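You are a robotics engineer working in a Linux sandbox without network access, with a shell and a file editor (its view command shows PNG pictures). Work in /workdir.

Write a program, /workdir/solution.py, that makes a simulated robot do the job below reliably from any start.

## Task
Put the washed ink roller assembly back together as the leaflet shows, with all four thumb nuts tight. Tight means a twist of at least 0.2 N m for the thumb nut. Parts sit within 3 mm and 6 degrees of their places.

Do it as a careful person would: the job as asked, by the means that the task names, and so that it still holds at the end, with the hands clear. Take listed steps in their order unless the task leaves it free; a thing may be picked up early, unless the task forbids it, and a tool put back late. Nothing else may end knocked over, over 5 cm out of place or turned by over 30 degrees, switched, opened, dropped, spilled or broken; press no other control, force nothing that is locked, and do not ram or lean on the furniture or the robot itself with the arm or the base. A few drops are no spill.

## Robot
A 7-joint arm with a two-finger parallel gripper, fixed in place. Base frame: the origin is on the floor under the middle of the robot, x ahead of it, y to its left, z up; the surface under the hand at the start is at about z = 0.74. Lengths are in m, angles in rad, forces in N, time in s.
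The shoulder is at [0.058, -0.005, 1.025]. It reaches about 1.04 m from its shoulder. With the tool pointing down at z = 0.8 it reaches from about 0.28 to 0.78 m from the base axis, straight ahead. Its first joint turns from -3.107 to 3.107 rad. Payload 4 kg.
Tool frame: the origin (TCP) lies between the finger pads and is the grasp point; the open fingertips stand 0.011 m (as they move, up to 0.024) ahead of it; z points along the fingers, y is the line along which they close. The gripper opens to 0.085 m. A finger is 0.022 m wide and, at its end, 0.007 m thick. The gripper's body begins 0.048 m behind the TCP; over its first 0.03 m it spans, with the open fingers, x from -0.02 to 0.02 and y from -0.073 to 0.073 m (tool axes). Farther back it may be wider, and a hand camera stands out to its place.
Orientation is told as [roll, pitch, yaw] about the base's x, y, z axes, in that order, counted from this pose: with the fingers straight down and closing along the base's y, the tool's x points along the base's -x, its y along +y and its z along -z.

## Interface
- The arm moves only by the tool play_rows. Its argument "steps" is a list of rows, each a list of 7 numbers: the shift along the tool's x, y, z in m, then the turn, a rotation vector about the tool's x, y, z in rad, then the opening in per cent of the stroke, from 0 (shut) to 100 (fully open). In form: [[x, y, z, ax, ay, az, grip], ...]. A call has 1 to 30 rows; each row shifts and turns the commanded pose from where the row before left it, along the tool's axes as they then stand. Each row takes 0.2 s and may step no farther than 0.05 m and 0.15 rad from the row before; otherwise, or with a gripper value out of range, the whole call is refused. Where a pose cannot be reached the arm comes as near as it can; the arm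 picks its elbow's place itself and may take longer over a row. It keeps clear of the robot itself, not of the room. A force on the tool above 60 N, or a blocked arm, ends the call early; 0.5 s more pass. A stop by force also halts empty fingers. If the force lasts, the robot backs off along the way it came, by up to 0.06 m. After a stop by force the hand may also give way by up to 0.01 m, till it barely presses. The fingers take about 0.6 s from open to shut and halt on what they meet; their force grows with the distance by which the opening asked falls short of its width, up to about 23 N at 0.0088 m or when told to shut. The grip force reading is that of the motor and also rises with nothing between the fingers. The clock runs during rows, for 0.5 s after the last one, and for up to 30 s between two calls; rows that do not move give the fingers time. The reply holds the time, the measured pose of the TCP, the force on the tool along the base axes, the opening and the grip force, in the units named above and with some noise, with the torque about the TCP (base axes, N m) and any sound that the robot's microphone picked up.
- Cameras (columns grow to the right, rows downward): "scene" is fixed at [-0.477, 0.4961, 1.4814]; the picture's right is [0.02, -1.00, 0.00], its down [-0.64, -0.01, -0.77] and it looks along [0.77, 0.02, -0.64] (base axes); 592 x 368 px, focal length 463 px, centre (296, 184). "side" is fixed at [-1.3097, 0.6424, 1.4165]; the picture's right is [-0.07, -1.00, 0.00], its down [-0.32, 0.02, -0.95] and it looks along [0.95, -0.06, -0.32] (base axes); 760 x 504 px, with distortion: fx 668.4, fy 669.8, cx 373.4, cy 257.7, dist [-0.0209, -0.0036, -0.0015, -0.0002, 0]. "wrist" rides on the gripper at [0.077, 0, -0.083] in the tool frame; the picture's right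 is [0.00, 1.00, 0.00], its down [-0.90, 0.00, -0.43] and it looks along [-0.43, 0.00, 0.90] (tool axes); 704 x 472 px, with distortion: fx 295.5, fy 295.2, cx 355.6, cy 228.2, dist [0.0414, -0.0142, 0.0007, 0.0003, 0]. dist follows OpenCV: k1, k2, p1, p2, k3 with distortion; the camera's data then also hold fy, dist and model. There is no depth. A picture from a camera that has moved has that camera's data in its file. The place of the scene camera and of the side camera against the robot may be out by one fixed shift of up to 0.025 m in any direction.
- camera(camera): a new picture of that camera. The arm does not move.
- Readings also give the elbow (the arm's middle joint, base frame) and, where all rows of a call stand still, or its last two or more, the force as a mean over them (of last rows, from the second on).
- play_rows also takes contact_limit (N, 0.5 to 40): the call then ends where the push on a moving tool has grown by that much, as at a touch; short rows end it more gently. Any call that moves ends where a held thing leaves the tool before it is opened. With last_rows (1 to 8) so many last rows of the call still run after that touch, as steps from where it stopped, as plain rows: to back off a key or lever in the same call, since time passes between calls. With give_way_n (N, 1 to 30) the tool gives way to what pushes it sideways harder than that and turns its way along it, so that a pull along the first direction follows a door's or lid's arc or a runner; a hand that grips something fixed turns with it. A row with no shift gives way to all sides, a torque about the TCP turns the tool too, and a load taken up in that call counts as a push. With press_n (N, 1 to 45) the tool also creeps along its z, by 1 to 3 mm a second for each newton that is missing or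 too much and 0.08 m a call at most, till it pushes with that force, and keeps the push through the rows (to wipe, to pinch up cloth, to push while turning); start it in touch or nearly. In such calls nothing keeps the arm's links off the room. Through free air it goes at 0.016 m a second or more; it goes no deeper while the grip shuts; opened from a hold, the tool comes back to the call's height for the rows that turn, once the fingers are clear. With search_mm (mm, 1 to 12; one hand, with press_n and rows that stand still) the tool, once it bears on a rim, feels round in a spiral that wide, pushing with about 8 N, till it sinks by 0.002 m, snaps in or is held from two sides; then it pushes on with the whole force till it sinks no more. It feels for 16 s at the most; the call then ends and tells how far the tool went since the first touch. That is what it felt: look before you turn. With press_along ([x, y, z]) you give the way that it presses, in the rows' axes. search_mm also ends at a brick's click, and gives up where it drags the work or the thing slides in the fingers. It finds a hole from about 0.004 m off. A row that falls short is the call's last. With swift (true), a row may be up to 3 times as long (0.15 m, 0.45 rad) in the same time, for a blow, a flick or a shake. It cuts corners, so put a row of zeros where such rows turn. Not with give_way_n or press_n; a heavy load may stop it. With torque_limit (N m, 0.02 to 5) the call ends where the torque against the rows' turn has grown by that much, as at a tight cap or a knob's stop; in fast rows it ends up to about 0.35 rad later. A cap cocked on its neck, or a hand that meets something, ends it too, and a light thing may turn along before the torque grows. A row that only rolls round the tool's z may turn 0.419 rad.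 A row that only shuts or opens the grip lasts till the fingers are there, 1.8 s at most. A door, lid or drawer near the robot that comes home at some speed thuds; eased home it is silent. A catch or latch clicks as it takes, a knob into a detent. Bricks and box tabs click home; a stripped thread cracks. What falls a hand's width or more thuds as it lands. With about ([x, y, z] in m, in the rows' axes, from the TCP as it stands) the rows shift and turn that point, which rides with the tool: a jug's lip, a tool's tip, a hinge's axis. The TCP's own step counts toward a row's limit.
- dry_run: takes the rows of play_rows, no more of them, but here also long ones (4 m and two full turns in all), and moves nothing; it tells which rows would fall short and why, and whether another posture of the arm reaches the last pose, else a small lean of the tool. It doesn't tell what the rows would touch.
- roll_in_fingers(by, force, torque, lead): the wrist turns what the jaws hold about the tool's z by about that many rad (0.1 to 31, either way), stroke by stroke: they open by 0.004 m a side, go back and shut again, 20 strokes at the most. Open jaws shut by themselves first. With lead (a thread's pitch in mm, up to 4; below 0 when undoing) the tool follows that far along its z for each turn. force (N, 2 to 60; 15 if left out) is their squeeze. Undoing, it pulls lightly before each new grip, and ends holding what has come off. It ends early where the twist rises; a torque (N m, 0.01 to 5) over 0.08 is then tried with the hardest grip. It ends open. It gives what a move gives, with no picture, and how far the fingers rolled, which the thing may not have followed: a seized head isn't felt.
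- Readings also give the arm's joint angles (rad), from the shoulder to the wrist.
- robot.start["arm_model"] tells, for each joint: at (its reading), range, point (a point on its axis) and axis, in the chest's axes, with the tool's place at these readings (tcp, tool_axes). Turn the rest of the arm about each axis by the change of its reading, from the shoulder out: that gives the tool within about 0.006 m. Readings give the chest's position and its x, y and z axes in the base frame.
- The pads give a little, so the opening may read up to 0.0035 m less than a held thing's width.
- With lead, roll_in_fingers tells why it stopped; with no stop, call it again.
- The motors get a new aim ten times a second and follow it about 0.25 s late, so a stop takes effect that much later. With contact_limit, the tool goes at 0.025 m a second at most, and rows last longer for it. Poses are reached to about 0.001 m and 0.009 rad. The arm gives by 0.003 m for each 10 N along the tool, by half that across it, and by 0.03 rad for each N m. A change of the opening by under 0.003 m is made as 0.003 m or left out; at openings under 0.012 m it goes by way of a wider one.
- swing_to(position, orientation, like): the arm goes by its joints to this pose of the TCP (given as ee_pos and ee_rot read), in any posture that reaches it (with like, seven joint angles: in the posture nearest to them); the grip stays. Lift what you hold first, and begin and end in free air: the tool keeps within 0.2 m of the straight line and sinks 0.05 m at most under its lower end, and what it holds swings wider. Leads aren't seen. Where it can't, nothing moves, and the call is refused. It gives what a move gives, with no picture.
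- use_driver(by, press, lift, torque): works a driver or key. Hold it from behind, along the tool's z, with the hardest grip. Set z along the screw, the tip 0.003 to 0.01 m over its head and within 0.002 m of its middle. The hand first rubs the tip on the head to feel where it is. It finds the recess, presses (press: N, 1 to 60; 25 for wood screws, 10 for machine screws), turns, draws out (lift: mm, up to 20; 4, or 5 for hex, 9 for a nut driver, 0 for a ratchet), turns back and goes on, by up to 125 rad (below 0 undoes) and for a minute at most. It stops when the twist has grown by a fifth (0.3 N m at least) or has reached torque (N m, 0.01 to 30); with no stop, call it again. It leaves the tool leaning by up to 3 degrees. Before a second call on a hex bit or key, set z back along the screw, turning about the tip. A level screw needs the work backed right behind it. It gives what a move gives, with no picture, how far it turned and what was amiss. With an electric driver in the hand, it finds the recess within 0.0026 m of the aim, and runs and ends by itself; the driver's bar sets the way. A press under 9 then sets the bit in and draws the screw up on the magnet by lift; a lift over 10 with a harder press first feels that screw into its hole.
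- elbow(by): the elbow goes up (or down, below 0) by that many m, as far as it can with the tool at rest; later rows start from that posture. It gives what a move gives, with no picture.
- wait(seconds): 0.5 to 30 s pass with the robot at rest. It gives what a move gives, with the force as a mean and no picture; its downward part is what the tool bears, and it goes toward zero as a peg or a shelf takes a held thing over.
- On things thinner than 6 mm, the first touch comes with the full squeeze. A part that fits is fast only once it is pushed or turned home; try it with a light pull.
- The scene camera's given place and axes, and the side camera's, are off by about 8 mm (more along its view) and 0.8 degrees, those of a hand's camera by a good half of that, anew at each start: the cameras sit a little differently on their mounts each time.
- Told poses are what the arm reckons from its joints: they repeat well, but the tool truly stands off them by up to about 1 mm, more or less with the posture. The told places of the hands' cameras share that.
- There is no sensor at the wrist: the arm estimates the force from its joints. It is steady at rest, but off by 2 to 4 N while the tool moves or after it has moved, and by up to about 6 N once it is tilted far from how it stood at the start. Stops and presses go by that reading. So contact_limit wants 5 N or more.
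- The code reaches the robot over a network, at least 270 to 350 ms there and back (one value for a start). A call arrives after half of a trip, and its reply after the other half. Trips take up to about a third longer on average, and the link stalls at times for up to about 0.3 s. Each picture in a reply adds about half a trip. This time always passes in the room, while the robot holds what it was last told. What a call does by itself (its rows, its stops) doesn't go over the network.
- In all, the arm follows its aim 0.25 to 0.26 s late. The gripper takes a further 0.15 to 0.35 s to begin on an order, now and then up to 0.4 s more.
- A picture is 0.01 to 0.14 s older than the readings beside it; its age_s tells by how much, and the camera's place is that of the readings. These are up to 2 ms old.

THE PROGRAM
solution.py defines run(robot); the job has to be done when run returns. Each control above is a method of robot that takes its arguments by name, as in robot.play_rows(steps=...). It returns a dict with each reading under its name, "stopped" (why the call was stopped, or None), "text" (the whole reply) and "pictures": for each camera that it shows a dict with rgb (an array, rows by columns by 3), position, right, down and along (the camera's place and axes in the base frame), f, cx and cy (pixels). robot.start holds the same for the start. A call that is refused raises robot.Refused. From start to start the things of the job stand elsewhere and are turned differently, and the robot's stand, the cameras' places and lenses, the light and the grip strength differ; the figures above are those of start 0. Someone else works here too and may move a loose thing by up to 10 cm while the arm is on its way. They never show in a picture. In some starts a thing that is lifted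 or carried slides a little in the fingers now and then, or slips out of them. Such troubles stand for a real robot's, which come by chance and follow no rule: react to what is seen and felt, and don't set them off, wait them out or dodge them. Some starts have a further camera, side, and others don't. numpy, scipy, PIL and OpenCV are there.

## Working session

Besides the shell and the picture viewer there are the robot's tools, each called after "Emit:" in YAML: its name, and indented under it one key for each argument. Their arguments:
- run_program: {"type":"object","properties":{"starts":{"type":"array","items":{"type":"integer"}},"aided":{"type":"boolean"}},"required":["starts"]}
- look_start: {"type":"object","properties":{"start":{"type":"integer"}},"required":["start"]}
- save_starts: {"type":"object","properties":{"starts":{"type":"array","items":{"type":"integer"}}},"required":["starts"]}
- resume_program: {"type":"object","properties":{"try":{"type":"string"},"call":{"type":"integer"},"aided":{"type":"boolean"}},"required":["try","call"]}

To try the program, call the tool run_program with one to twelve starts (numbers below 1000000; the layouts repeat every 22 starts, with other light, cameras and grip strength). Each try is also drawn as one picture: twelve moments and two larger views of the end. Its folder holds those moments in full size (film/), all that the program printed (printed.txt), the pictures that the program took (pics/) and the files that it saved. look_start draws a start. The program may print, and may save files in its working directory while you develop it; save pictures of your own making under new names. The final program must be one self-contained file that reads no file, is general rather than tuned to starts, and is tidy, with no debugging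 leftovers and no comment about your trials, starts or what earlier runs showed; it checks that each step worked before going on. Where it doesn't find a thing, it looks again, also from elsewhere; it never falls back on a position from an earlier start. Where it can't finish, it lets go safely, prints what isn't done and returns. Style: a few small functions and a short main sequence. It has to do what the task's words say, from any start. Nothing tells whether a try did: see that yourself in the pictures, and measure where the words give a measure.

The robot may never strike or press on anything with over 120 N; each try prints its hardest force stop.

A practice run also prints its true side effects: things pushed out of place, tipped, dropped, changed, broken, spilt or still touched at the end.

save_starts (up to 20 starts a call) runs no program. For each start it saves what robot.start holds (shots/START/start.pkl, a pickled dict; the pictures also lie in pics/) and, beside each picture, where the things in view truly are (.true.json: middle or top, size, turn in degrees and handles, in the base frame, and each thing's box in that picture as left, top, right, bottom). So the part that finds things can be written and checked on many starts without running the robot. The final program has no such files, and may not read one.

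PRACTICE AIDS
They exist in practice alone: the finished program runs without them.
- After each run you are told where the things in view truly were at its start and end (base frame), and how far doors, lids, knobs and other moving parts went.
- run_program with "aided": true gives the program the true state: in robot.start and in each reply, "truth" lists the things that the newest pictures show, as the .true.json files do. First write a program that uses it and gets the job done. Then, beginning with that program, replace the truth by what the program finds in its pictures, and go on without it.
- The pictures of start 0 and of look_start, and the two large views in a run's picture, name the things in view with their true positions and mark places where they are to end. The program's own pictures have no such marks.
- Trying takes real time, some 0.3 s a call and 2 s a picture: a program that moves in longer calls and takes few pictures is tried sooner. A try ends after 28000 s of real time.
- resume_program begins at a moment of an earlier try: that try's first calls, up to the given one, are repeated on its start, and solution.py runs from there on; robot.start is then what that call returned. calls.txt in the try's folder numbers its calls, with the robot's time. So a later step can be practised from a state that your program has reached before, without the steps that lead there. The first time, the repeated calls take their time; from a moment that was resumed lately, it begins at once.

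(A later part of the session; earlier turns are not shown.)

```bash
cd /workdir; cat src/c_vision.py
```

```text
# ---------------------------------------------------------------- seeing

def told_pose(picture):
    u, _, vt = np.linalg.svd(np.array([picture['right'], picture['down'], picture['along']]).T)
    return pose(picture['position'], u @ vt)


class Mount:
    """How the hand camera sits on the tool, and how its told pose differs from the tool's readings."""

    def __init__(self, picture, tool):
        self.shift = pose(apply(tool, CAMERA_PLACE) - picture['position'])
        self.told = inv(tool) @ self.shift @ told_pose(picture)
        self.true = self.told.copy()

    def tool_at(self, picture):
        return self.shift @ told_pose(picture) @ inv(self.told)


class View:
    """A picture of the hand camera, with its pose and its edges."""

    def __init__(self, picture, mount, opening):
        self.mount, self.tool = mount, mount.tool_at(picture)
        self.focal = np.array([picture['f'], picture.get('fy', picture['f'])])
        self.centre = np.array([picture['cx'], picture['cy']]) - 0.5
        self.lens = picture.get('dist', np.zeros(5))
        self.fingers = hand_shape(round(opening / MM))
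        self.image = cv2.GaussianBlur(picture['rgb'].astype(np.float32), (0, 0), 0.7)
        pixels = self.image[::6, ::6].reshape(-1, 3)
        light = pixels.sum(1)
        self.white = np.median(pixels[light >= np.percentile(light, 70)], axis=0)
        dx, dy = (cv2.Sobel(self.image, -1, i, 1 - i, scale=1 / 8) for i in (1, 0))
        edges = np.dstack([(dx * dx).sum(2), (dy * dy).sum(2), (dx * dy).sum(2)])
        power = edges[..., 0] + edges[..., 1]
        self.grain = max(4.0, 4 * np.sqrt(np.median(power)))
        self.edges = edges / (power + self.grain ** 2)[..., None]

    @property
    def camera(self):
        return self.tool @ self.mount.true

    def project(self, points):
        seen = apply(inv(self.camera), points)
        x, y = np.clip(seen[..., :2] / np.maximum(seen[..., 2:], 1e-3), -2, 2).T
        k1, k2, p1, p2, k3 = self.lens
        r = x * x + y * y
        gain = 1 + r * (k1 + r * (k2 + r * k3))
        bent = np.array([x * gain + 2 * p1 * x * y + p2 * (r + 2 * x * x),
                         y * gain + 2 * p2 * x * y + p1 * (r + 2 * y * y)])
        return bent.T * self.focal + self.centre

    def sees(self, points, others=()):
        """Which points lie in the picture with neither the fingers nor other things before them."""
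        pixels = self.project(points)
        seen = ((pixels > 4) & (pixels < np.array(self.image.shape[1::-1]) - 5)).all(1)
        for shape, place in [(self.fingers, self.tool)] + [(t.kind.shape, t.pose) for t in others]:
            back = inv(place)
            seen[seen] = ~shape.hides(apply(back, points[seen]), apply(back, self.camera[:3, 3]), 0.5 * MM)
        return seen


def sample(image, pixels):
    pixels = pixels.astype(np.float32)
    return cv2.remap(image, pixels[..., 0], pixels[..., 1], cv2.INTER_LINEAR)


def visible_edges(view, shape, place, others):
    """The indices of a shape's edge points that a view shows."""
    shown = np.flatnonzero(shape.shows(apply(inv(place), view.camera[:3, 3])))
    return shown[view.sees(apply(place, shape.points[shown]), others)]


def edge_pixels(view, shape, place, index):
    """Edge points in the base frame, their pixels and the edges' normals in the picture."""
    points = apply(place, shape.points[index])
    pixels = view.project(points)
    along = unit(view.project(points + 0.1 * MM * shape.tangents[index] @ place[:3, :3].T) - pixels)
    return points, pixels, along[:, ::-1] * (1, -1)


def nearest_edges(view, pixels, normals, reach):
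    """For each pixel the offset of the likeliest edge along its normal, and that edge's strength."""
    steps = np.arange(-reach - 1, reach + 1.01, 0.25)
    lines = pixels[:, None] + steps[:, None] * normals[:, None]
    along = (normals[:, ::-1] * (1, -1))[:, None]
    profile = sum(sample(view.image, lines + k * along) for k in (-1, 0, 1)) / 3
    slope, steps = np.linalg.norm(profile[:, 6:] - profile[:, :-6], axis=2) / 1.5, steps[3:-3]
    peaks = np.where((slope[:, 1:-1] >= slope[:, :-2]) & (slope[:, 1:-1] > slope[:, 2:]), slope[:, 1:-1], 0)
    best = (np.sqrt(peaks) * np.exp(-1.4 * (steps[1:-1] / reach) ** 2)).argmax(1)
    power = peaks[np.arange(len(best)), best] ** 2
    return steps[best + 1], power / (power + view.grain ** 2)


def fit(shape, place, views, slack, others=(), reaches=(5, 3, 2, 1.5), mount_slack=None):
    """Move a shape until its edges meet those of the views.

    `slack` tells how far it may shift along and turn about its own axes. With `mount_slack` the
    camera's seat on the hand is found along with it.
    """
    spread = np.r_[slack, np.zeros(6) if mount_slack is None else mount_slack] + 1e-7
    moved = np.zeros(12)
    for reach in reaches:
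        rows, offsets, weights = [], [], []
        for view in views:
            index = visible_edges(view, shape, place, others)
            if len(index) < 8:
                continue
            points, pixels, normals = edge_pixels(view, shape, place, index)
            offset, strength = nearest_edges(view, pixels, normals, reach)
            pull = np.stack([((view.project(points + 0.1 * MM * axis) - pixels) * normals).sum(1)
                             for axis in np.eye(3)], axis=1) / (0.1 * MM)
            own, lens = pull @ place[:3, :3], -pull @ view.camera[:3, :3]
            rows.append(np.c_[own, np.cross(shape.points[index], own),
                              lens, np.cross(apply(inv(view.camera), points), lens)])
            offsets.append(offset)
            weights.append(strength)
        if not rows:
            break
        rows, offsets, weights = np.vstack(rows), np.concatenate(offsets), np.concatenate(weights)
        step = np.zeros(12)
        for scale in (1.0, 0.5, 0.3, 0.3):
            weighted = rows.T * weights / (1 + ((offsets - rows @ step) / (scale * reach)) ** 2)
            step = np.linalg.solve(weighted @ rows + np.diag(spread ** -2.0), weighted @ offsets - moved / spread ** 2)
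        moved += step
        place = place @ pose(step[:3], step[3:6])
        if mount_slack is not None:
            views[0].mount.true = views[0].mount.true @ pose(step[6:9], step[9:])
    return place


def has_colour(name, colours):
    """Whether colours, given as shares of the table's white, are those of the named material."""
    red, green, blue = (colours / colours.sum(1, keepdims=True)).T
    light = colours.mean(1)
    plain = (np.abs(red - blue) < 0.09) & (np.abs(green - red) < 0.04)
    test, share = {'any': (light > 0, 0), 'green': (green - red > 0.04, 0.4), 'blue': (blue - red > 0.12, 0.3),
                   'warm': (red - blue > 0.1, 0.3), 'grey': (plain & (light > 0.35), 0.55),
                   'dark': (light < 0.65, 0.55)}[name]
    return test.mean() > share


def edge_scores(view, shape, place, index):
    """How well each of these edge points meets an edge that runs the same way, from 0 to 1."""
    _, pixels, normals = edge_pixels(view, shape, place, index)
    offset, _ = nearest_edges(view, pixels, normals, 2)
    xx, yy, xy = sample(view.edges, (pixels + offset[:, None] * normals)[None])[0].T
    nx, ny = normals.T
    return np.maximum((xx - yy) * (nx * nx - ny * ny) + 4 * xy * nx * ny, 0) * np.exp(-0.5 * offset ** 2)


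def right_way_round(kind, place, views, others):
    """This pose or the one turned end for end, judged by the edges in which the two differ."""
    shape, centred = kind.shape, pose(kind.bulk.middle)
    flip = centred @ spin(0, np.pi) @ inv(centred)
    telling = np.linalg.norm(shape.points[:, None] - apply(flip, shape.points), axis=2).min(1) > 1.5 * MM

    def merit(way):
        seen = [(view, visible_edges(view, shape, way, others)) for view in views]
        scores = [edge_scores(view, shape, way, index)[telling[index]] for view, index in seen if len(index)]
        return np.concatenate([[SURE] * 4, *scores]).mean()

    return max(sorted((place, place @ flip), key=tilt_of), key=merit)


def match(kind, place, views, others=()):
    """How well a thing at this pose explains the views on each of its four sides, from 0 to 1."""
    shape, scores, sides, colours = kind.shape, [], [], []
    for view in views:
        index = visible_edges(view, shape, place, others)
        if len(index) < 8:
            continue
        scores.append(edge_scores(view, shape, place, index))
        sides.append(shape.side[index])
        inner = shape.points[index] - 1.5 * MM * (shape.face_a[index] + shape.face_b[index])
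        colours.append(sample(view.image, view.project(apply(place, inner))[None])[0] / view.white + 1e-3)
    if not scores or not has_colour(kind.colour, np.vstack(colours)):
        return 0.0
    sides = np.concatenate(sides)
    means = (np.bincount(sides, np.concatenate(scores), 4) + 0.7) / (np.bincount(sides, minlength=4) + 2)
    return float(np.prod(means) ** 0.25)


def edge_map(views, grid, height, others):
    """The views' edges as they would lie on a level plane; the two layers hold the doubled angle."""
    size, cell = len(grid), grid[0, 1, 0] - grid[0, 0, 0]
    coarse = np.dstack([cv2.resize(grid, (size // 4, size // 4)), np.full((size // 4, size // 4), height)])
    total, weight = np.zeros((size, size, 2), np.float32), np.full((size, size), 0.3, np.float32)
    for view in views:
        seen = view.sees(coarse.reshape(-1, 3), others).reshape(coarse.shape[:2]).astype(np.float32)
        seen *= np.minimum(1, (0.4 / np.linalg.norm(coarse - view.camera[:3, 3], axis=2)) ** 3)
        seen, pixels = (cv2.resize(a.astype(np.float32), (size, size)) for a in (seen, view.project(coarse)))
        (uy, vy), (ux, vx) = (g.transpose(2, 0, 1) for g in np.gradient(pixels, axis=(0, 1)))
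        blur = 0.45 * cell * view.focal[0] / (view.camera[2, 3] - height + 0.03)
        xx, yy, xy = sample(cv2.GaussianBlur(view.edges, (0, 0), max(blur, 0.3)), pixels).transpose(2, 0, 1)
        a = xx * ux * ux + 2 * xy * ux * vx + yy * vx * vx
        b = xx * uy * uy + 2 * xy * uy * vy + yy * vy * vy
        c = xx * ux * uy + xy * (ux * vy + uy * vx) + yy * vx * vy
        total += np.dstack([a - b, 2 * c]) * (seen * (xx + yy) / (a + b + 1e-9))[..., None]
        weight += seen
    return total / weight[..., None]


def template(kind, lie, exact):
    """A resting thing's edges from above: their places and doubled angles as complex numbers, and their heights in mm.

    Unless `exact`, only the edges near its chief levels are kept.
    """
    shape = kind.shape
    shown = shape.shows(apply(inv(lie), np.array([0.02, 0.03, 5.0]))) & (np.abs(shape.tangents @ lie[2, :3]) < 0.9)
    points, tangents = apply(lie, shape.points[shown]), shape.tangents[shown] @ lie[:3, :3].T
    heights = points[:, 2] / MM
    levels = np.arange(0, 200, RUNG) if exact else np.array(kind.levels or [np.percentile(heights, 60)])
    gaps = np.abs(heights[:, None] - levels)
    used = gaps.min(1) < 6
    return points[used, :2] @ (1, 1j), -(unit(tangents[used, :2]) @ (1, 1j)) ** 2, levels[gaps.argmin(1)[used]]


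def sweep(kind, lies, views, middle, half, others, count, rungs=1):
    """For each lie the likeliest poses of a thing within a square on the table, or so many rungs over it."""
    cell, rim = kind.cell * MM, int(kind.shape.size / (kind.cell * MM)) + 2
    ticks = (np.arange(4 * int((half / cell + rim) / 2)) - rim) * cell - half
    grid, inner = np.dstack(np.meshgrid(middle[0] + ticks, middle[1] + ticks)), len(ticks) - 2 * rim
    layer = lru_cache(None)(lambda level: edge_map(views, grid, middle[2] + level * MM, others).transpose(2, 0, 1))
    yaws = np.arctan2(middle[1], middle[0]) + np.arange(-0.5, 0.5, 0.5 / rim) * np.pi
    for lie in lies:
        spots, slants, levels = template(kind, lie, rungs > 1)
        maps = {level: np.stack([layer(level + RUNG * k) for k in range(rungs)], axis=1) for level in set(levels)}
        best, best_yaw = np.zeros((2, rungs, inner, inner), np.float32)
        for yaw in [0] if kind is NUT and abs(lie[2, 2]) > 0.99 else yaws:
            score = np.zeros_like(best)
            for spot, slant, level in zip(spots * np.exp(1j * yaw) / cell, slants * np.exp(2j * yaw), levels):
                x, y = rim + round(spot.real), rim + round(spot.imag)
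                part = maps[level][..., y:y + inner, x:x + inner]
                score += part[0] * np.float32(slant.real) + part[1] * np.float32(slant.imag)
            best_yaw[score > best] = yaw
            best = np.maximum(best, score)
        peaks = np.argwhere((best == cv2.dilate(best.max(0), np.ones((9, 9)))) & (best > 0.3 * best.max()))
        for k, y, x in sorted(map(tuple, peaks), key=lambda peak: -best[peak])[:count]:
            yield pose((*grid[y + rim, x + rim], middle[2] + k * RUNG * MM), (0, 0, best_yaw[k, y, x])) @ lie
```

```bash
cd /workdir; cat src/d_motion.py src/e_bench.py
```

```text
# ---------------------------------------------------------------- moving

def polar(tool):
    """A tool pose as radius, azimuth, height, two parts of its lean, and the wrist's roll."""
    x, y, _ = tool[:3, 3] - SHOULDER
    azimuth = np.arctan2(y, x)
    turn = spin(2, -azimuth)[:3, :3] @ tool[:3, :3] @ FINGERS_DOWN
    lean = unit(np.cross(UP, turn[:, 2])) * angle_between(UP, turn[:, 2])
    level = pose(turn=-lean)[:3, :3] @ turn
    return np.array([np.hypot(x, y), azimuth, tool[2, 3], *lean[:2], np.arctan2(-level[1, 0], -level[0, 0])])


def from_polar(radius, azimuth, height, lean_x, lean_y, roll):
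    return (pose(SHOULDER * (1, 1, 0), (0, 0, azimuth)) @ pose((radius, 0, height), (lean_x, lean_y, 0))
            @ spin(2, roll - np.pi) @ pose(turn=FINGERS_DOWN))


def lean_of(tool):
    return angle_between(tool[:3, 2], -UP)


def wrist_of(tool):
    return tool[:3, 3] - WRIST_TO_TCP * tool[:3, 2] - SHOULDER


def reachable(tool):
    """Whether the arm reaches a pose clear of its mast and its stops, with the elbow up and the wrist bent down."""
    wrist = wrist_of(tool)
    span, radius = np.linalg.norm(wrist), np.hypot(*wrist[:2])
    if span > LONGEST_REACH or radius + 2 * min(wrist[0], 0) < 0.24:
        return False
    slope = np.arctan2(wrist[2], radius) - np.arccos((FOREARM ** 2 + span ** 2 - UPPER_ARM ** 2) / (2 * FOREARM * span))
    forearm, under = (np.r_[unit(wrist[:2]) * np.cos(angle), np.sin(angle)] for angle in (slope, slope - np.pi / 2))
    return (under @ tool[:3, 2] > 0.28 and angle_between(forearm, tool[:3, 2]) < 2.0
            and abs(polar(tool)[5]) < 2.75 - lean_of(tool))


def over_table(tool, opening):
    """How high the lowest part of the hand is over the plane z = 0."""
    return apply(tool, hand_shape(round(opening / MM), True).points)[:, 2].min()


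def gap(shape, place, things):
    """The least distance from a shape to any of the things, up to 3 cm."""
    points, least = apply(place, shape.points), 0.03
    for thing in things:
        bulk = thing.kind.bulk
        near = points[np.linalg.norm(points - thing.pose[:3, 3], axis=1) < bulk.size + 0.03]
        if len(near):
            least = min(least, bulk.distance(apply(inv(thing.pose), near)).min(),
                        shape.distance(apply(inv(place) @ thing.pose, bulk.points)).min())
    return least


def line(start, goal, step):
    """Poses on the straight way to a goal, at most a step apart."""
    shift, turn = goal[:3, 3] - start[:3, 3], rotvec(inv(start) @ goal)
    count = int(max(np.linalg.norm(shift) / step, np.linalg.norm(turn) / 0.1)) + 1
    return [pose(shift * share) @ start @ pose(turn=turn * share) for share in np.arange(1, count + 1) / count]


def arc(start, goal):
    """Poses on the way round the shoulder between two polar poses, drawn in where it is too far."""
    change = goal - start
    length = np.linalg.norm(change[:3] * (1, max(start[0], goal[0]), 1))
    turn = np.linalg.norm(change[3:5]) + abs(change[1] + change[5]) + 0.3 * abs(change[1])
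    count = int(max(length / 0.035, turn / 0.125)) + 1
    poses = []
    for share in np.arange(1, count + 1) / count:
        point = start + change * share
        while np.linalg.norm(wrist_of(from_polar(*point))) > LONGEST_REACH + 3 * MM:
            point[0] -= 2 * MM
        poses.append(from_polar(*point))
    return poses


def routes(start, goal, lowest):
    """Ways up, across and down between two polar poses, the lowest and most direct first."""
    for height, radius in product(lowest + np.arange(0, 0.22, 0.03), (1.0, 0.58, 0.45)):
        ends = [np.r_[end[:2], max(end[2], height), end[3:]] for end in (start, goal)]
        inner = [np.r_[min(end[0], radius), end[1:]] for end in ends]
        corners = [start, ends[0], *inner, ends[1], goal]
        legs = [arc(a, b) for a, b in zip(corners, corners[1:]) if not np.allclose(a, b)]
        yield [tool for leg in legs for tool in leg + leg[-1:]][:-1] or [from_polar(*goal)]


class Arm:
    """The robot's calls, with poses given in the base frame."""

    def __init__(self, robot):
        self.robot, self.reading = robot, robot.start
        self.aim = STROKE       # the opening that the next rows ask for

    @property
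    def tool(self):
        turn = Rotation.from_euler('xyz', self.reading['ee_rot']).as_matrix()
        return pose(self.reading['ee_pos'], turn @ FINGERS_DOWN)

    @property
    def opening(self):
        return self.reading['opening']

    @property
    def stance(self):
        """The tool's polar pose, with the roll counted as the last joint counts it."""
        stance = polar(self.tool)
        stance[5] += 2 * np.pi * round((self.reading['joint angles'][6] - stance[5]) / (2 * np.pi))
        return stance

    def call(self, name, **arguments):
        """Make a call that moves, and tell why it stopped if it did."""
        try:
            self.reading = getattr(self.robot, name)(**arguments)
        except self.robot.Refused as refusal:
            raise Trouble(f'{name} was refused: {refusal}') from None
        return self.reading['stopped']

    def play(self, poses, start=None, **options):
        """Go through the poses, and tell why the arm stopped short if it did.

        `start` is the pose last asked for, where a fixed thing in the fingers pulls the hand off it.
        """
        steps = [inv(a) @ b for a, b in zip([self.tool if start is None else start] + poses, poses)]
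        grip = min(100 * self.aim / STROKE, 100)
        rows = [[float(value) for value in (*step[:3, 3], *rotvec(step), grip)] for step in steps]
        for first in range(0, len(rows), 30):
            stopped = self.call('play_rows', steps=rows[first:first + 30], **options)
            if stopped:
                return stopped
        return None

    def feel(self, *goals, gentle=8 * MM):
        """Go by straight ways until something is touched, slowly at the end; tell how far too high it ended."""
        last = ([self.tool] + list(goals))[-2]
        slow = pose(unit(last[:3, 3] - goals[-1][:3, 3]) * min(gentle, apart(last, goals[-1]))) @ goals[-1]
        corners = [self.tool, *goals[:-1], slow]
        poses = [tool for a, b in zip(corners, corners[1:]) for tool in line(a, b, 0.03)]
        self.play(poses + line(slow, goals[-1], 2 * MM), contact_limit=7)
        return self.tool[2, 3] - goals[-1][2, 3]

    def go(self, goal, step=0.015):
        return self.play(line(self.tool, goal, step))

    def jaws(self, opening):
        self.aim = opening
        self.play([self.tool])

    def straighten(self):
        """Take up the posture with the elbow up and the wrist's roll near its middle, if there is a way to it."""
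        azimuth = np.clip(self.stance[1], -1.3, 1.3)
        tool = from_polar(0.45, azimuth, 1.1, 0, 0, 1.57)
        angles = Rotation.from_matrix(tool[:3, :3] @ FINGERS_DOWN).as_euler('xyz')
        with suppress(Trouble):
            self.call('swing_to', position=tool[:3, 3].tolist(), orientation=angles.tolist(),
                      like=[float(azimuth), 0.3, 0, 1.4, 0, 1.4, 1.57])


# ---------------------------------------------------------------- knowing where things are

FREE = [4 * MM] * 3 + [0.2] * 3     # the slack of a thing that need not lie level


def best(pairs):
    return max(pairs, key=lambda pair: pair[0], default=(0.0, None))


def refit(kind, place, views, others, reaches=(6, 4, 3, 2, 1.5), slack=None):
    """The match and pose of a thing near this pose; with no slack given, it keeps its height and tilt."""
    if slack is None:
        slack = np.r_[~upright_axis(place) * 3 * MM, upright_axis(place) * 0.1]
    place = fit(kind.shape, place, views, slack, others, reaches)
    return match(kind, place, views, others), place


class Bench:
    """What is known of the things on the table, and the looks and moves that go by it."""

    def __init__(self, robot):
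        self.arm = Arm(robot)
        self.things = []
        self.level = TABLE_Z
        self.mount = Mount(robot.start['pictures']['wrist'], self.arm.tool)
        self.table = None       # the sides of the part of the table that is known
        self.held = None        # the thing in the fingers
        self.hold = None        # its pose in the tool frame
        self.lost = None        # a thing that has to be found again
        scene = robot.start['pictures']['scene']
        along = np.array(scene['along'])
        spot = scene['position'] + along * (TABLE_Z - scene['position'][2]) / along[2] - SHOULDER
        self.azimuth = np.arctan2(spot[1], spot[0])     # where the scene camera looks

    @property
    def frame(self):
        return next(thing for thing in self.things if thing.kind is FRAME)

    @property
    def middle(self):
        return from_polar(0.56, self.azimuth, self.level, 0, 0, 0)[:3, 3]

    def loose(self, *kinds):
        return [thing for thing in self.things if thing.kind in kinds and thing.seat is None]

    def missing(self, kind):
        return kind.count - sum(thing.kind is kind for thing in self.things)

    def in_seat(self, kind, seat):
        return next((thing for thing in self.things
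                     if thing.kind is kind and thing.seat is not None and apart(thing.seat, seat) < 0.01), None)

    def besides(self, *left_out):
        return [thing for thing in self.things if thing not in left_out]

    def room(self, tool, opening, *left_out, hold=None):
        """The least distance from the hand, and from what it holds, to the things and the table."""
        things = self.besides(self.held, *left_out)
        least = min(gap(hand_shape(round(opening / MM), True), tool, things),
                    over_table(tool, opening) - self.level + 4 * MM)
        return least if hold is None else min(least, gap(self.held.kind.bulk, tool @ hold, things))

    def is_free(self, kind, place, margin, *left_out):
        """Whether a thing at this pose would keep a margin to all others, a roller's rack aside."""
        others = self.besides(*left_out, *(self.loose(RACK) if kind in ROLLERS else ()))
        middle = apply(place, kind.bulk.middle[None])
        return gap(kind.bulk, place, others) > margin and all(
            other.kind.bulk.distance(apply(inv(other.pose), middle))[0] > 0 for other in others)

    def clear_height(self, tool):
        """The TCP's height at which the hand, turned like this, and what it holds pass over the frame."""
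        points = hand_shape(round(self.arm.aim / MM)).points
        if self.held is not None:
            points = np.r_[points, apply(self.hold, self.held.kind.bulk.points)]
        return self.level + CLEAR - (points @ tool[2, :3]).min()

    def rise(self):
        tool = self.arm.tool
        if tool[2, 3] < self.clear_height(tool):
            self.arm.go(raised(tool, self.clear_height(tool) - tool[2, 3]))
            self.check_hold()

    def move(self, goal):
        """Take the tool straight up, then on a way that is clear of everything to a pose."""
        arm, start = self.arm, self.arm.tool
        opening = max(arm.opening, arm.aim)
        margin = min(0.012, 0.7 * max(min(self.room(end, opening, hold=self.hold) for end in (start, goal)), 0) - MM)
        for poses in routes(arm.stance, polar(goal), self.clear_height(goal)):
            aside = (tool for tool in poses if not np.allclose(tool[:2], start[:2], atol=1e-4))
            if all(self.room(tool, opening, hold=self.hold) > margin for tool in aside):
                stopped = arm.play(poses)
                self.check_hold()
                if apart(arm.tool, goal) > 0.015:
                    arm.call('elbow', by=0.3)
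                    raise Trouble(f'the arm stopped on its way: {stopped}')
                return
        raise Trouble('no clear way for the hand')

    def check_hold(self):
        """Keep the held thing's pose up to date, and notice when it has left the fingers."""
        if self.held is None:
            return
        self.held.pose = self.arm.tool @ self.hold
        gone = 'left the' in (self.arm.reading['stopped'] or '')
        if gone or self.arm.opening < width_of(self.held.kind, self.hold) - 5 * MM:
            lost, self.held, self.hold = self.held, None, None
            self.lose(lost, 'slipped out of the fingers')

    def forget(self, thing):
        """Have a thing looked for again; a roller may have gone with its rack and the other rollers."""
        self.things = self.besides(thing, *(self.loose(RACK, *ROLLERS) if thing.kind in ROLLERS else ()))
        self.lost = thing

    def lose(self, thing, how):
        self.forget(thing)
        raise Trouble(f'the {thing.kind.name} {how}')

    def view(self):
        """A new view. The pads hide none of a flat-sided thing that they hold, but some of a nut's knurl."""
        picture = self.arm.robot.camera(camera='wrist')['pictures']['wrist']
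        wider = 0 if self.held is None else -2 * MM if self.held.kind is NUT else 4 * MM
        return View(picture, self.mount, self.arm.opening + wider)

    def look_at(self, point, distance, rolls):
        """Views of a point with the wrist rolled each of these ways, as far as there is room."""
        azimuth = np.arctan2(point[1], point[0] - SHOULDER[0])
        for roll in rolls:
            turns = [from_polar(0, azimuth, 0, 0, -lean * DEG, roll) for lean in (0, 10, 20, 30, 40)]
            tools = (pose(point - apply(turn, CAMERA_PLACE + (distance + more) * CAMERA_AXIS)) @ turn
                     for turn, more in product(turns, (0, 0.03, 0.06)))
            tool = next((tool for tool in tools if reachable(tool) and self.room(tool, STROKE) > 0.02), None)
            if tool is not None:
                self.move(tool)
                yield self.view()

    def scan(self, radius, roll):
        """Views along an arc over the table."""
        views = []
        self.arm.aim = STROKE
        for offset in (-52, -32, -12, 8, 28, 48)[::1 if self.arm.stance[1] < self.azimuth else -1]:
            self.move(from_polar(radius, self.azimuth + offset * DEG, 1.04, 0, 0, roll))
            views.append(self.view())
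        return views

    def notches(self, kind):
        """The places that the rack has for a thing of this kind."""
        return [rack.pose @ seat_at(0, y, NOTCH_Z) for rack in self.loose(RACK) for y in NOTCHES_Y if kind in ROLLERS]

    def find(self, kind, views, middle, half, lies, least=LIKELY, rungs=1):
        """Search a square of the table for the missing things of a kind that lie in one of these ways."""
        if self.missing(kind) == 0:
            return
        middle, count = np.r_[middle[:2], self.level], self.missing(kind) + 15 // len(lies) + 1
        guesses = list(sweep(kind, lies, views, middle, half, self.things, count, rungs))
        reaches = (10, 6, 4, 3, 2) if kind.cell > 3 else (4, 3, 2, 1.5)
        slack = FREE if rungs > 1 else None
        found = [refit(kind, guess, views, self.things, reaches, slack) for guess in guesses + self.notches(kind)]
        for score, place in sorted(found, key=lambda pair: -pair[0]):
            if self.missing(kind) and score > least and self.is_free(kind, place, -3 * MM):
                self.things.append(Thing(kind, place))

    def see(self, thing, view):
        """Measure a loose thing anew where it is thought to lie."""
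        score, place = best(refit(thing.kind, thing.pose, [view], self.besides(thing), reaches)
                            for reaches in ((4, 3, 2, 1.5), (10, 6, 4, 3, 2, 1.5)))
        if score < SURE:
            self.lose(thing, 'is not where it was')
        thing.pose = place

    def see_held(self, view):
        """Measure how far the held thing has sunk between the pads, or else has slid and turned there."""
        kind, place, across = self.held.kind, view.tool @ self.hold, np.abs(self.hold[1, :3]) > 0.7
        sinking = np.r_[(3 * upright_axis(place) + across) * MM, 0, 0, 0]
        sliding = np.r_[np.where(across, 1, 3) * MM, 0.1 * across]
        sunk = best(refit(kind, raised(place, -depth * MM), [view], (), slack=sinking) for depth in (0, 4, 8))
        slides = product((0, -4 * MM, 4 * MM), (0, 4 * MM), (0, -0.15, 0.15))
        slid = best(refit(kind, view.tool @ pose((x, 0, z), (0, turn, 0)) @ self.hold, [view], (), slack=sliding)
                    for x, z, turn in slides)
        self.held.pose = (slid if slid[0] > sunk[0] + 0.15 else sunk)[1]
        self.hold = inv(view.tool) @ self.held.pose

    def sits(self, thing, views):
        """Whether views show a thing down in its seat rather than above it or not at all."""
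        scores = [refit(thing.kind, raised(thing.pose, height * MM), views, self.besides(thing), (2, 1.5))[0]
                  for height in (0, 5, 10, 20)]
        return scores[0] > LIKELY and np.argmax(scores) == 0

    def with_frame_at(self, place):
        """The things other than the frame, as they would be with the frame at this pose."""
        return [thing if thing.seat is None else Thing(thing.kind, place @ thing.seat)
                for thing in self.besides(self.frame)]

    def place_frame(self, place):
        self.frame.pose = place
        for thing in self.things:
            if thing.seat is not None:
                thing.pose = place @ thing.seat

    def see_frame(self, view):
        """Measure the frame anew, and tell whether it still stands where it stood."""
        score, place = refit(FRAME, self.frame.pose, [view], self.with_frame_at(self.frame.pose))
        if score > LIKELY:
            self.place_frame(place)
        return score > LIKELY

    def find_frame(self):
        """Look for the frame from three sides, and give those views."""
        last = self.frame.pose
        self.rise()
        views = list(self.look_at(last[:3, 3], 0.34, (1.5, 0, -1.5)))
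        guesses = [last, *sweep(FRAME, [pose()], views, last[:3, 3], 0.14, [], 4)]
        guesses = [guess @ spin(2, np.pi * (guess[:3, 0] @ last[:3, 0] < 0)) for guess in guesses]
        score, place = best(refit(FRAME, guess, views, self.with_frame_at(guess), (10, 6, 4, 3, 2, 1.5))
                            for guess in guesses)
        if score < LIKELY:
            raise Trouble('the frame was not found again')
        self.place_frame(place)
        return views

    def calibrate(self, views):
        """Find how the camera sits on the hand from views of the frame."""
        slack = [5 * MM, 5 * MM, 0, 0, 0, 0.05]
        self.frame.pose = fit(FRAME.shape, self.frame.pose, views, slack, self.besides(self.frame),
                              (12, 8, 5, 3, 2, 1.5), mount_slack=[4 * MM] * 3 + [0.012] * 3)

    def touch_plate(self):
        """Measure the table's height by touching the frame's plate; tell whether the frame was there."""
        tip = tip_ahead(0.02) + PLATE_TOP * MM
        tools = [from_polar(*polar(self.frame.pose)[:2], self.level + tip, 0, 0, roll) for roll in (1.6, 0.8, 0, -0.8)]
        tool = max(tools, key=lambda tool: round(self.room(raised(tool, 0.02), 0.02), 2))
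        self.arm.aim = 0.02
        self.move(raised(tool, 0.04))
        self.arm.feel(raised(tool, -0.012), gentle=0.02)
        level = self.arm.tool[2, 3] - tip
        self.rise()
        self.arm.aim = STROKE
        there = abs(level - self.level) < 0.01 and self.see_frame(self.view())
        if there:
            self.level = self.frame.pose[2, 3] = level
        return there


SCANS = ((0.56, 1.57), (0.62, -1.57), (0.5, 0.0))       # radius and wrist roll of each look over the table


def find_frame_first(bench):
    """Look over the table until the frame and the leaflet, the two tall things, are found."""
    for radius, roll in SCANS:
        views = bench.scan(radius, roll)
        bench.things = [Thing(FRAME, next(sweep(FRAME, [pose()], views, bench.middle, 0.35, [], 1)))]
        bench.calibrate(views)
        bench.find(LEAFLET, views, bench.frame.pose[:3, 3], 0.3, [pose()])
        if match(FRAME, bench.frame.pose, views) > SURE and bench.loose(LEAFLET) and bench.touch_plate():
            return views
        bench.mount.true = bench.mount.told
    raise Trouble('the frame and the leaflet were not found')


def survey(bench):
    """Find all the things, the table's height and how the camera sits."""
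    bench.arm.straighten()
    views = find_frame_first(bench)
    for view in bench.look_at(bench.frame.pose[:3, 3] + 0.03 * UP, 0.27, (2.3, 1.2, 0, -1.2, -2.3)):
        views.append(view)
        bench.calibrate(views)
    bench.things = [bench.frame]
    for kind in KINDS:
        bench.find(kind, views, bench.frame.pose[:3, 3], 0.68, [usual_lie(kind)])
    corners = np.vstack([apply(thing.pose, thing.kind.shape.points)[:, :2] for thing in bench.things])
    bench.table = ConvexHull(corners).equations


def find_again(bench, lost):
    """Look round where a thing was last: on the table, however it may lie, and then on top of other things."""
    kind, spot = lost.kind, np.r_[lost.pose[:2, 3], bench.level]
    views = list(bench.look_at(spot, 0.28, (1.5, 0, -1.5)))
    for racked in (RACK, *ROLLERS) if kind in ROLLERS else ():
        bench.find(racked, views, spot, 0.25, [usual_lie(racked)], SURE)
    bench.find(kind, views, spot, 0.16, kind.lies, SURE)
    higher = [raised(lie, height * MM) for lie, height in product(kind.lies, range(7, 100, 9))]
    bench.find(kind, views, spot, 0.1, higher, SURE, [4 * MM] * 3 + [0.2] * 3)


def look_closer(bench, thing):
    """Tell from close views all round which way up a thing lies."""
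    kind, others = thing.kind, bench.besides(thing)
    views = list(bench.look_at(apply(thing.pose, kind.bulk.middle), 0.17, (-2.3, -0.8, 0.8, 2.3)))
    thing.pose = right_way_round(kind, refit(kind, thing.pose, views, others, (4, 3, 2, 1.5))[1], views, others)


def look_for(bench, kind):
    """Look for a thing that has gone from its place, and if none of a kind is at hand, look everywhere."""
    if bench.lost is not None:
        bench.rise()
        lost, bench.lost, bench.arm.aim = bench.lost, None, STROKE
        known = bench.besides()
        find_again(bench, lost)
        for thing in bench.besides(*known):
            if thing.kind.turns:
                look_closer(bench, thing)
    for radius, roll in SCANS[::-1]:
        if not bench.loose(kind):
            bench.find(kind, bench.scan(radius, roll), bench.middle, 0.6, [usual_lie(kind)] + kind.lies)
    if not bench.loose(kind):
        raise Trouble(f'no {kind.name} was found')
```

```bash
cd /workdir; cat src/f_plan.py
```

```text
# ---------------------------------------------------------------- choosing grips and places

def twins(kind, place):
    """Turns, other than end for end, that leave a thing at this pose as it was."""
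    if round_from_above(kind, place):
        return [spin(2, angle * DEG) for angle in range(0, 180, 30)]
    return [spin(0, angle * DEG) for angle in ((0, -12, 12, -24, 24) if kind in ROLLERS else (0,))]


def holds(thing):
    """Ways to hold a thing that is taken from where it lies, as its pose in the tool frame."""
    points, middle = apply(thing.pose, thing.kind.bulk.points), apply(thing.pose, thing.kind.bulk.middle)
    lowest = max(points[:, 2].max() - thing.kind.depth * MM, points[:, 2].min() + 2 * MM)
    axes = [thing.pose[:3, 1]] if thing.kind is NUT else thing.pose[:3, :3].T
    axes = [axis for axis in axes if abs(axis[2]) < 0.5 and np.ptp(points @ axis) < 0.07]
    for pitch, axis, side in product(PITCHES, axes, SIDES):
        ahead = unit(np.cross(axis * side, -UP))
        turn = pose(turn=np.c_[ahead, axis * side, np.cross(ahead, axis * side)]) @ spin(1, pitch * DEG)
        edge = -PAD if pitch > 0 else PAD
        corner = np.r_[middle[:2], lowest] + ahead * edge * max(0, 1 - abs(pitch) / 45)
        yield inv(pose(corner) @ turn @ pose((-edge, 0, -tip_ahead(np.ptp(points @ axis))))) @ thing.pose


class Grip(NamedTuple):
    tool: np.ndarray
    hold: np.ndarray
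    opening: float


def skewed(thing, angle):
    middle = pose(apply(thing.pose, thing.kind.bulk.middle))
    return middle @ spin(2, angle) @ inv(middle) @ thing.pose


def within_reach(tool):
    """Whether the hand can come to a pose along its fingers, and leave it upward."""
    return all(map(reachable, (tool, backed(tool, HOVER), raised(tool, 0.03))))


def grips(bench, thing):
    """The grips that can take a thing: the upright and roomy ones first, then those that turn it as they shut."""
    kind, turns, options, tight = thing.kind, twins(thing.kind, thing.pose), [], []
    skews = np.arange(-4, 5) / 4 if kind is BAR else (0,) if len(turns) > 1 else (0, -0.25, 0.25)
    for hold, twin, skew in product(holds(thing), turns, skews):
        opening = (width_of(kind, hold) + 2 * PAD * abs(np.sin(skew))) / np.cos(skew) + PLAY
        grip = Grip(skewed(thing, skew) @ twin @ inv(hold), hold, opening)
        options.append((lean_of(grip.tool) + 2 * abs(skew) + 0.01 * abs(polar(grip.tool)[5]), skew, grip))
    for _, skew, grip in sorted(options, key=lambda option: option[0]):
        swept = (skewed(thing, skew * share) for share in (1, 0.5) if skew)
        if not within_reach(grip.tool) or not all(bench.is_free(kind, place, 2 * MM, thing) for place in swept):
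            continue
        room = min(bench.room(backed(grip.tool, back), grip.opening, thing) for back in (0, 0.02, 0.04, HOVER))
        if room > 5 * MM:
            yield grip
        elif room > 1.5 * MM:
            tight.append((room, grip))
    yield from (grip for _, grip in sorted(tight, key=lambda option: -option[0]))


def seating(bench, thing, seat, hold):
    """The thing's pose in the frame at which it is best let go from this hold, or None."""
    kind, found = thing.kind, []
    if abs(hold[1, kind.across]) < 0.9 or angle_between(hold[:3, 2], -UP) > kind.pitch * DEG:
        return None
    for end, twin in product((0, np.pi), twins(kind, seat)):
        for height in np.arange(kind.drop + 1) * MM:
            place = raised(seat, height) @ spin(2, end) @ twin
            tool = bench.frame.pose @ place @ inv(hold)
            if not (reachable(tool) and reachable(raised(tool, CLEAR - place[2, 3] - kind.bulk.points[:, 2].min()))):
                break
            if bench.room(tool, width_of(kind, hold) + PLAY, thing) > MM:
                found.append((lean_of(tool) + 20 * height + 0.01 * abs(polar(tool)[5]), place))
                break
    return min(found, key=lambda entry: entry[0])[1] if found else None


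def lies_from(kind, hold):
    """The ways in which a thing that is held like this can be stood on the table, the most upright first."""
    return [lie for lie in kind.lies if over_table(lie @ inv(hold), width_of(kind, hold) + PLAY) > MM]


def can_be_righted(bench, thing, place):
    """Whether a thing at this pose would be upright, or could be taken and stood more upright."""
    there = Thing(thing.kind, place)
    return tilt_of(place) < 0.5 or any(tilt_of(lie) < tilt_of(place) - 0.5
                                       for grip in grips(bench, there) for lie in lies_from(thing.kind, grip.hold))


def free_spots(bench, thing):
    """Spots on the table within easy reach, the roomiest first."""
    spots = [from_polar(radius, bench.azimuth + offset * DEG, bench.level, 0, 0, 0)[:3, 3]
             for radius, offset in product(np.arange(0.42, 0.69, 0.03), range(-66, 54, 3))]
    reach = np.linalg.norm(thing.kind.bulk.points[:, :2], axis=1).max()
    spots = np.array([spot for spot in spots if (bench.table @ np.r_[spot[:2], 1]).max() < 0.01 - 0.7 * reach])
    free = np.min([other.kind.bulk.distance(apply(inv(other.pose), spots + 5 * MM * UP))
                   for other in bench.besides(thing)], axis=0)
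    merit = np.minimum(free - reach, 0.06) - 0.03 * np.linalg.norm(spots - thing.pose[:3, 3], axis=1)
    return spots[np.argsort(-merit)[:24]]


def free_place(bench, thing, hold, lie):
    """A pose in which a thing can be set down from this hold, a roller in its rack if it can be; or None."""
    kind = thing.kind
    places = [[pose(spot, (0, 0, yaw * DEG)) @ lie for yaw in range(0, 360, 30)] for spot in free_spots(bench, thing)]
    for turned in [[notch, notch @ spin(2, np.pi)] for notch in bench.notches(kind)] + places:
        for place in sorted(turned, key=lambda place: abs(polar(place @ inv(hold))[5])):
            tool = place @ inv(hold)
            if (within_reach(tool) and bench.is_free(kind, place, 0.012, thing)
                    and all(bench.room(backed(tool, back), width_of(kind, hold) + PLAY, thing) > 3 * MM
                            for back in (0, HOVER))
                    and can_be_righted(bench, thing, place)):
                return place
    return None


def stroke_round(bench, nut):
    """Tool poses that turn a nut on its stud clockwise: as upright a hand as gives a full stroke."""
    strokes = [[]]
    for hold in holds(nut):
        if lean_of(inv(hold)) < NUT.pitch * DEG and max(map(len, strokes)) < 20:
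            tools = [nut.pose @ spin(2, -0.12 * step) @ inv(hold) for step in range(72)]
            runs = groupby(tools, lambda tool: reachable(tool) and reachable(raised(tool, 0.03))
                           and bench.room(tool, width_of(NUT, hold) + PLAY, nut) > 2 * MM)
            strokes += [list(run) for free, run in runs if free]
    longest = max(strokes, key=len)
    if len(longest) < 8:
        raise Trouble('there is no room to turn the nut')
    return longest[max(len(longest) - 20, 0) // 2:][:20]
```

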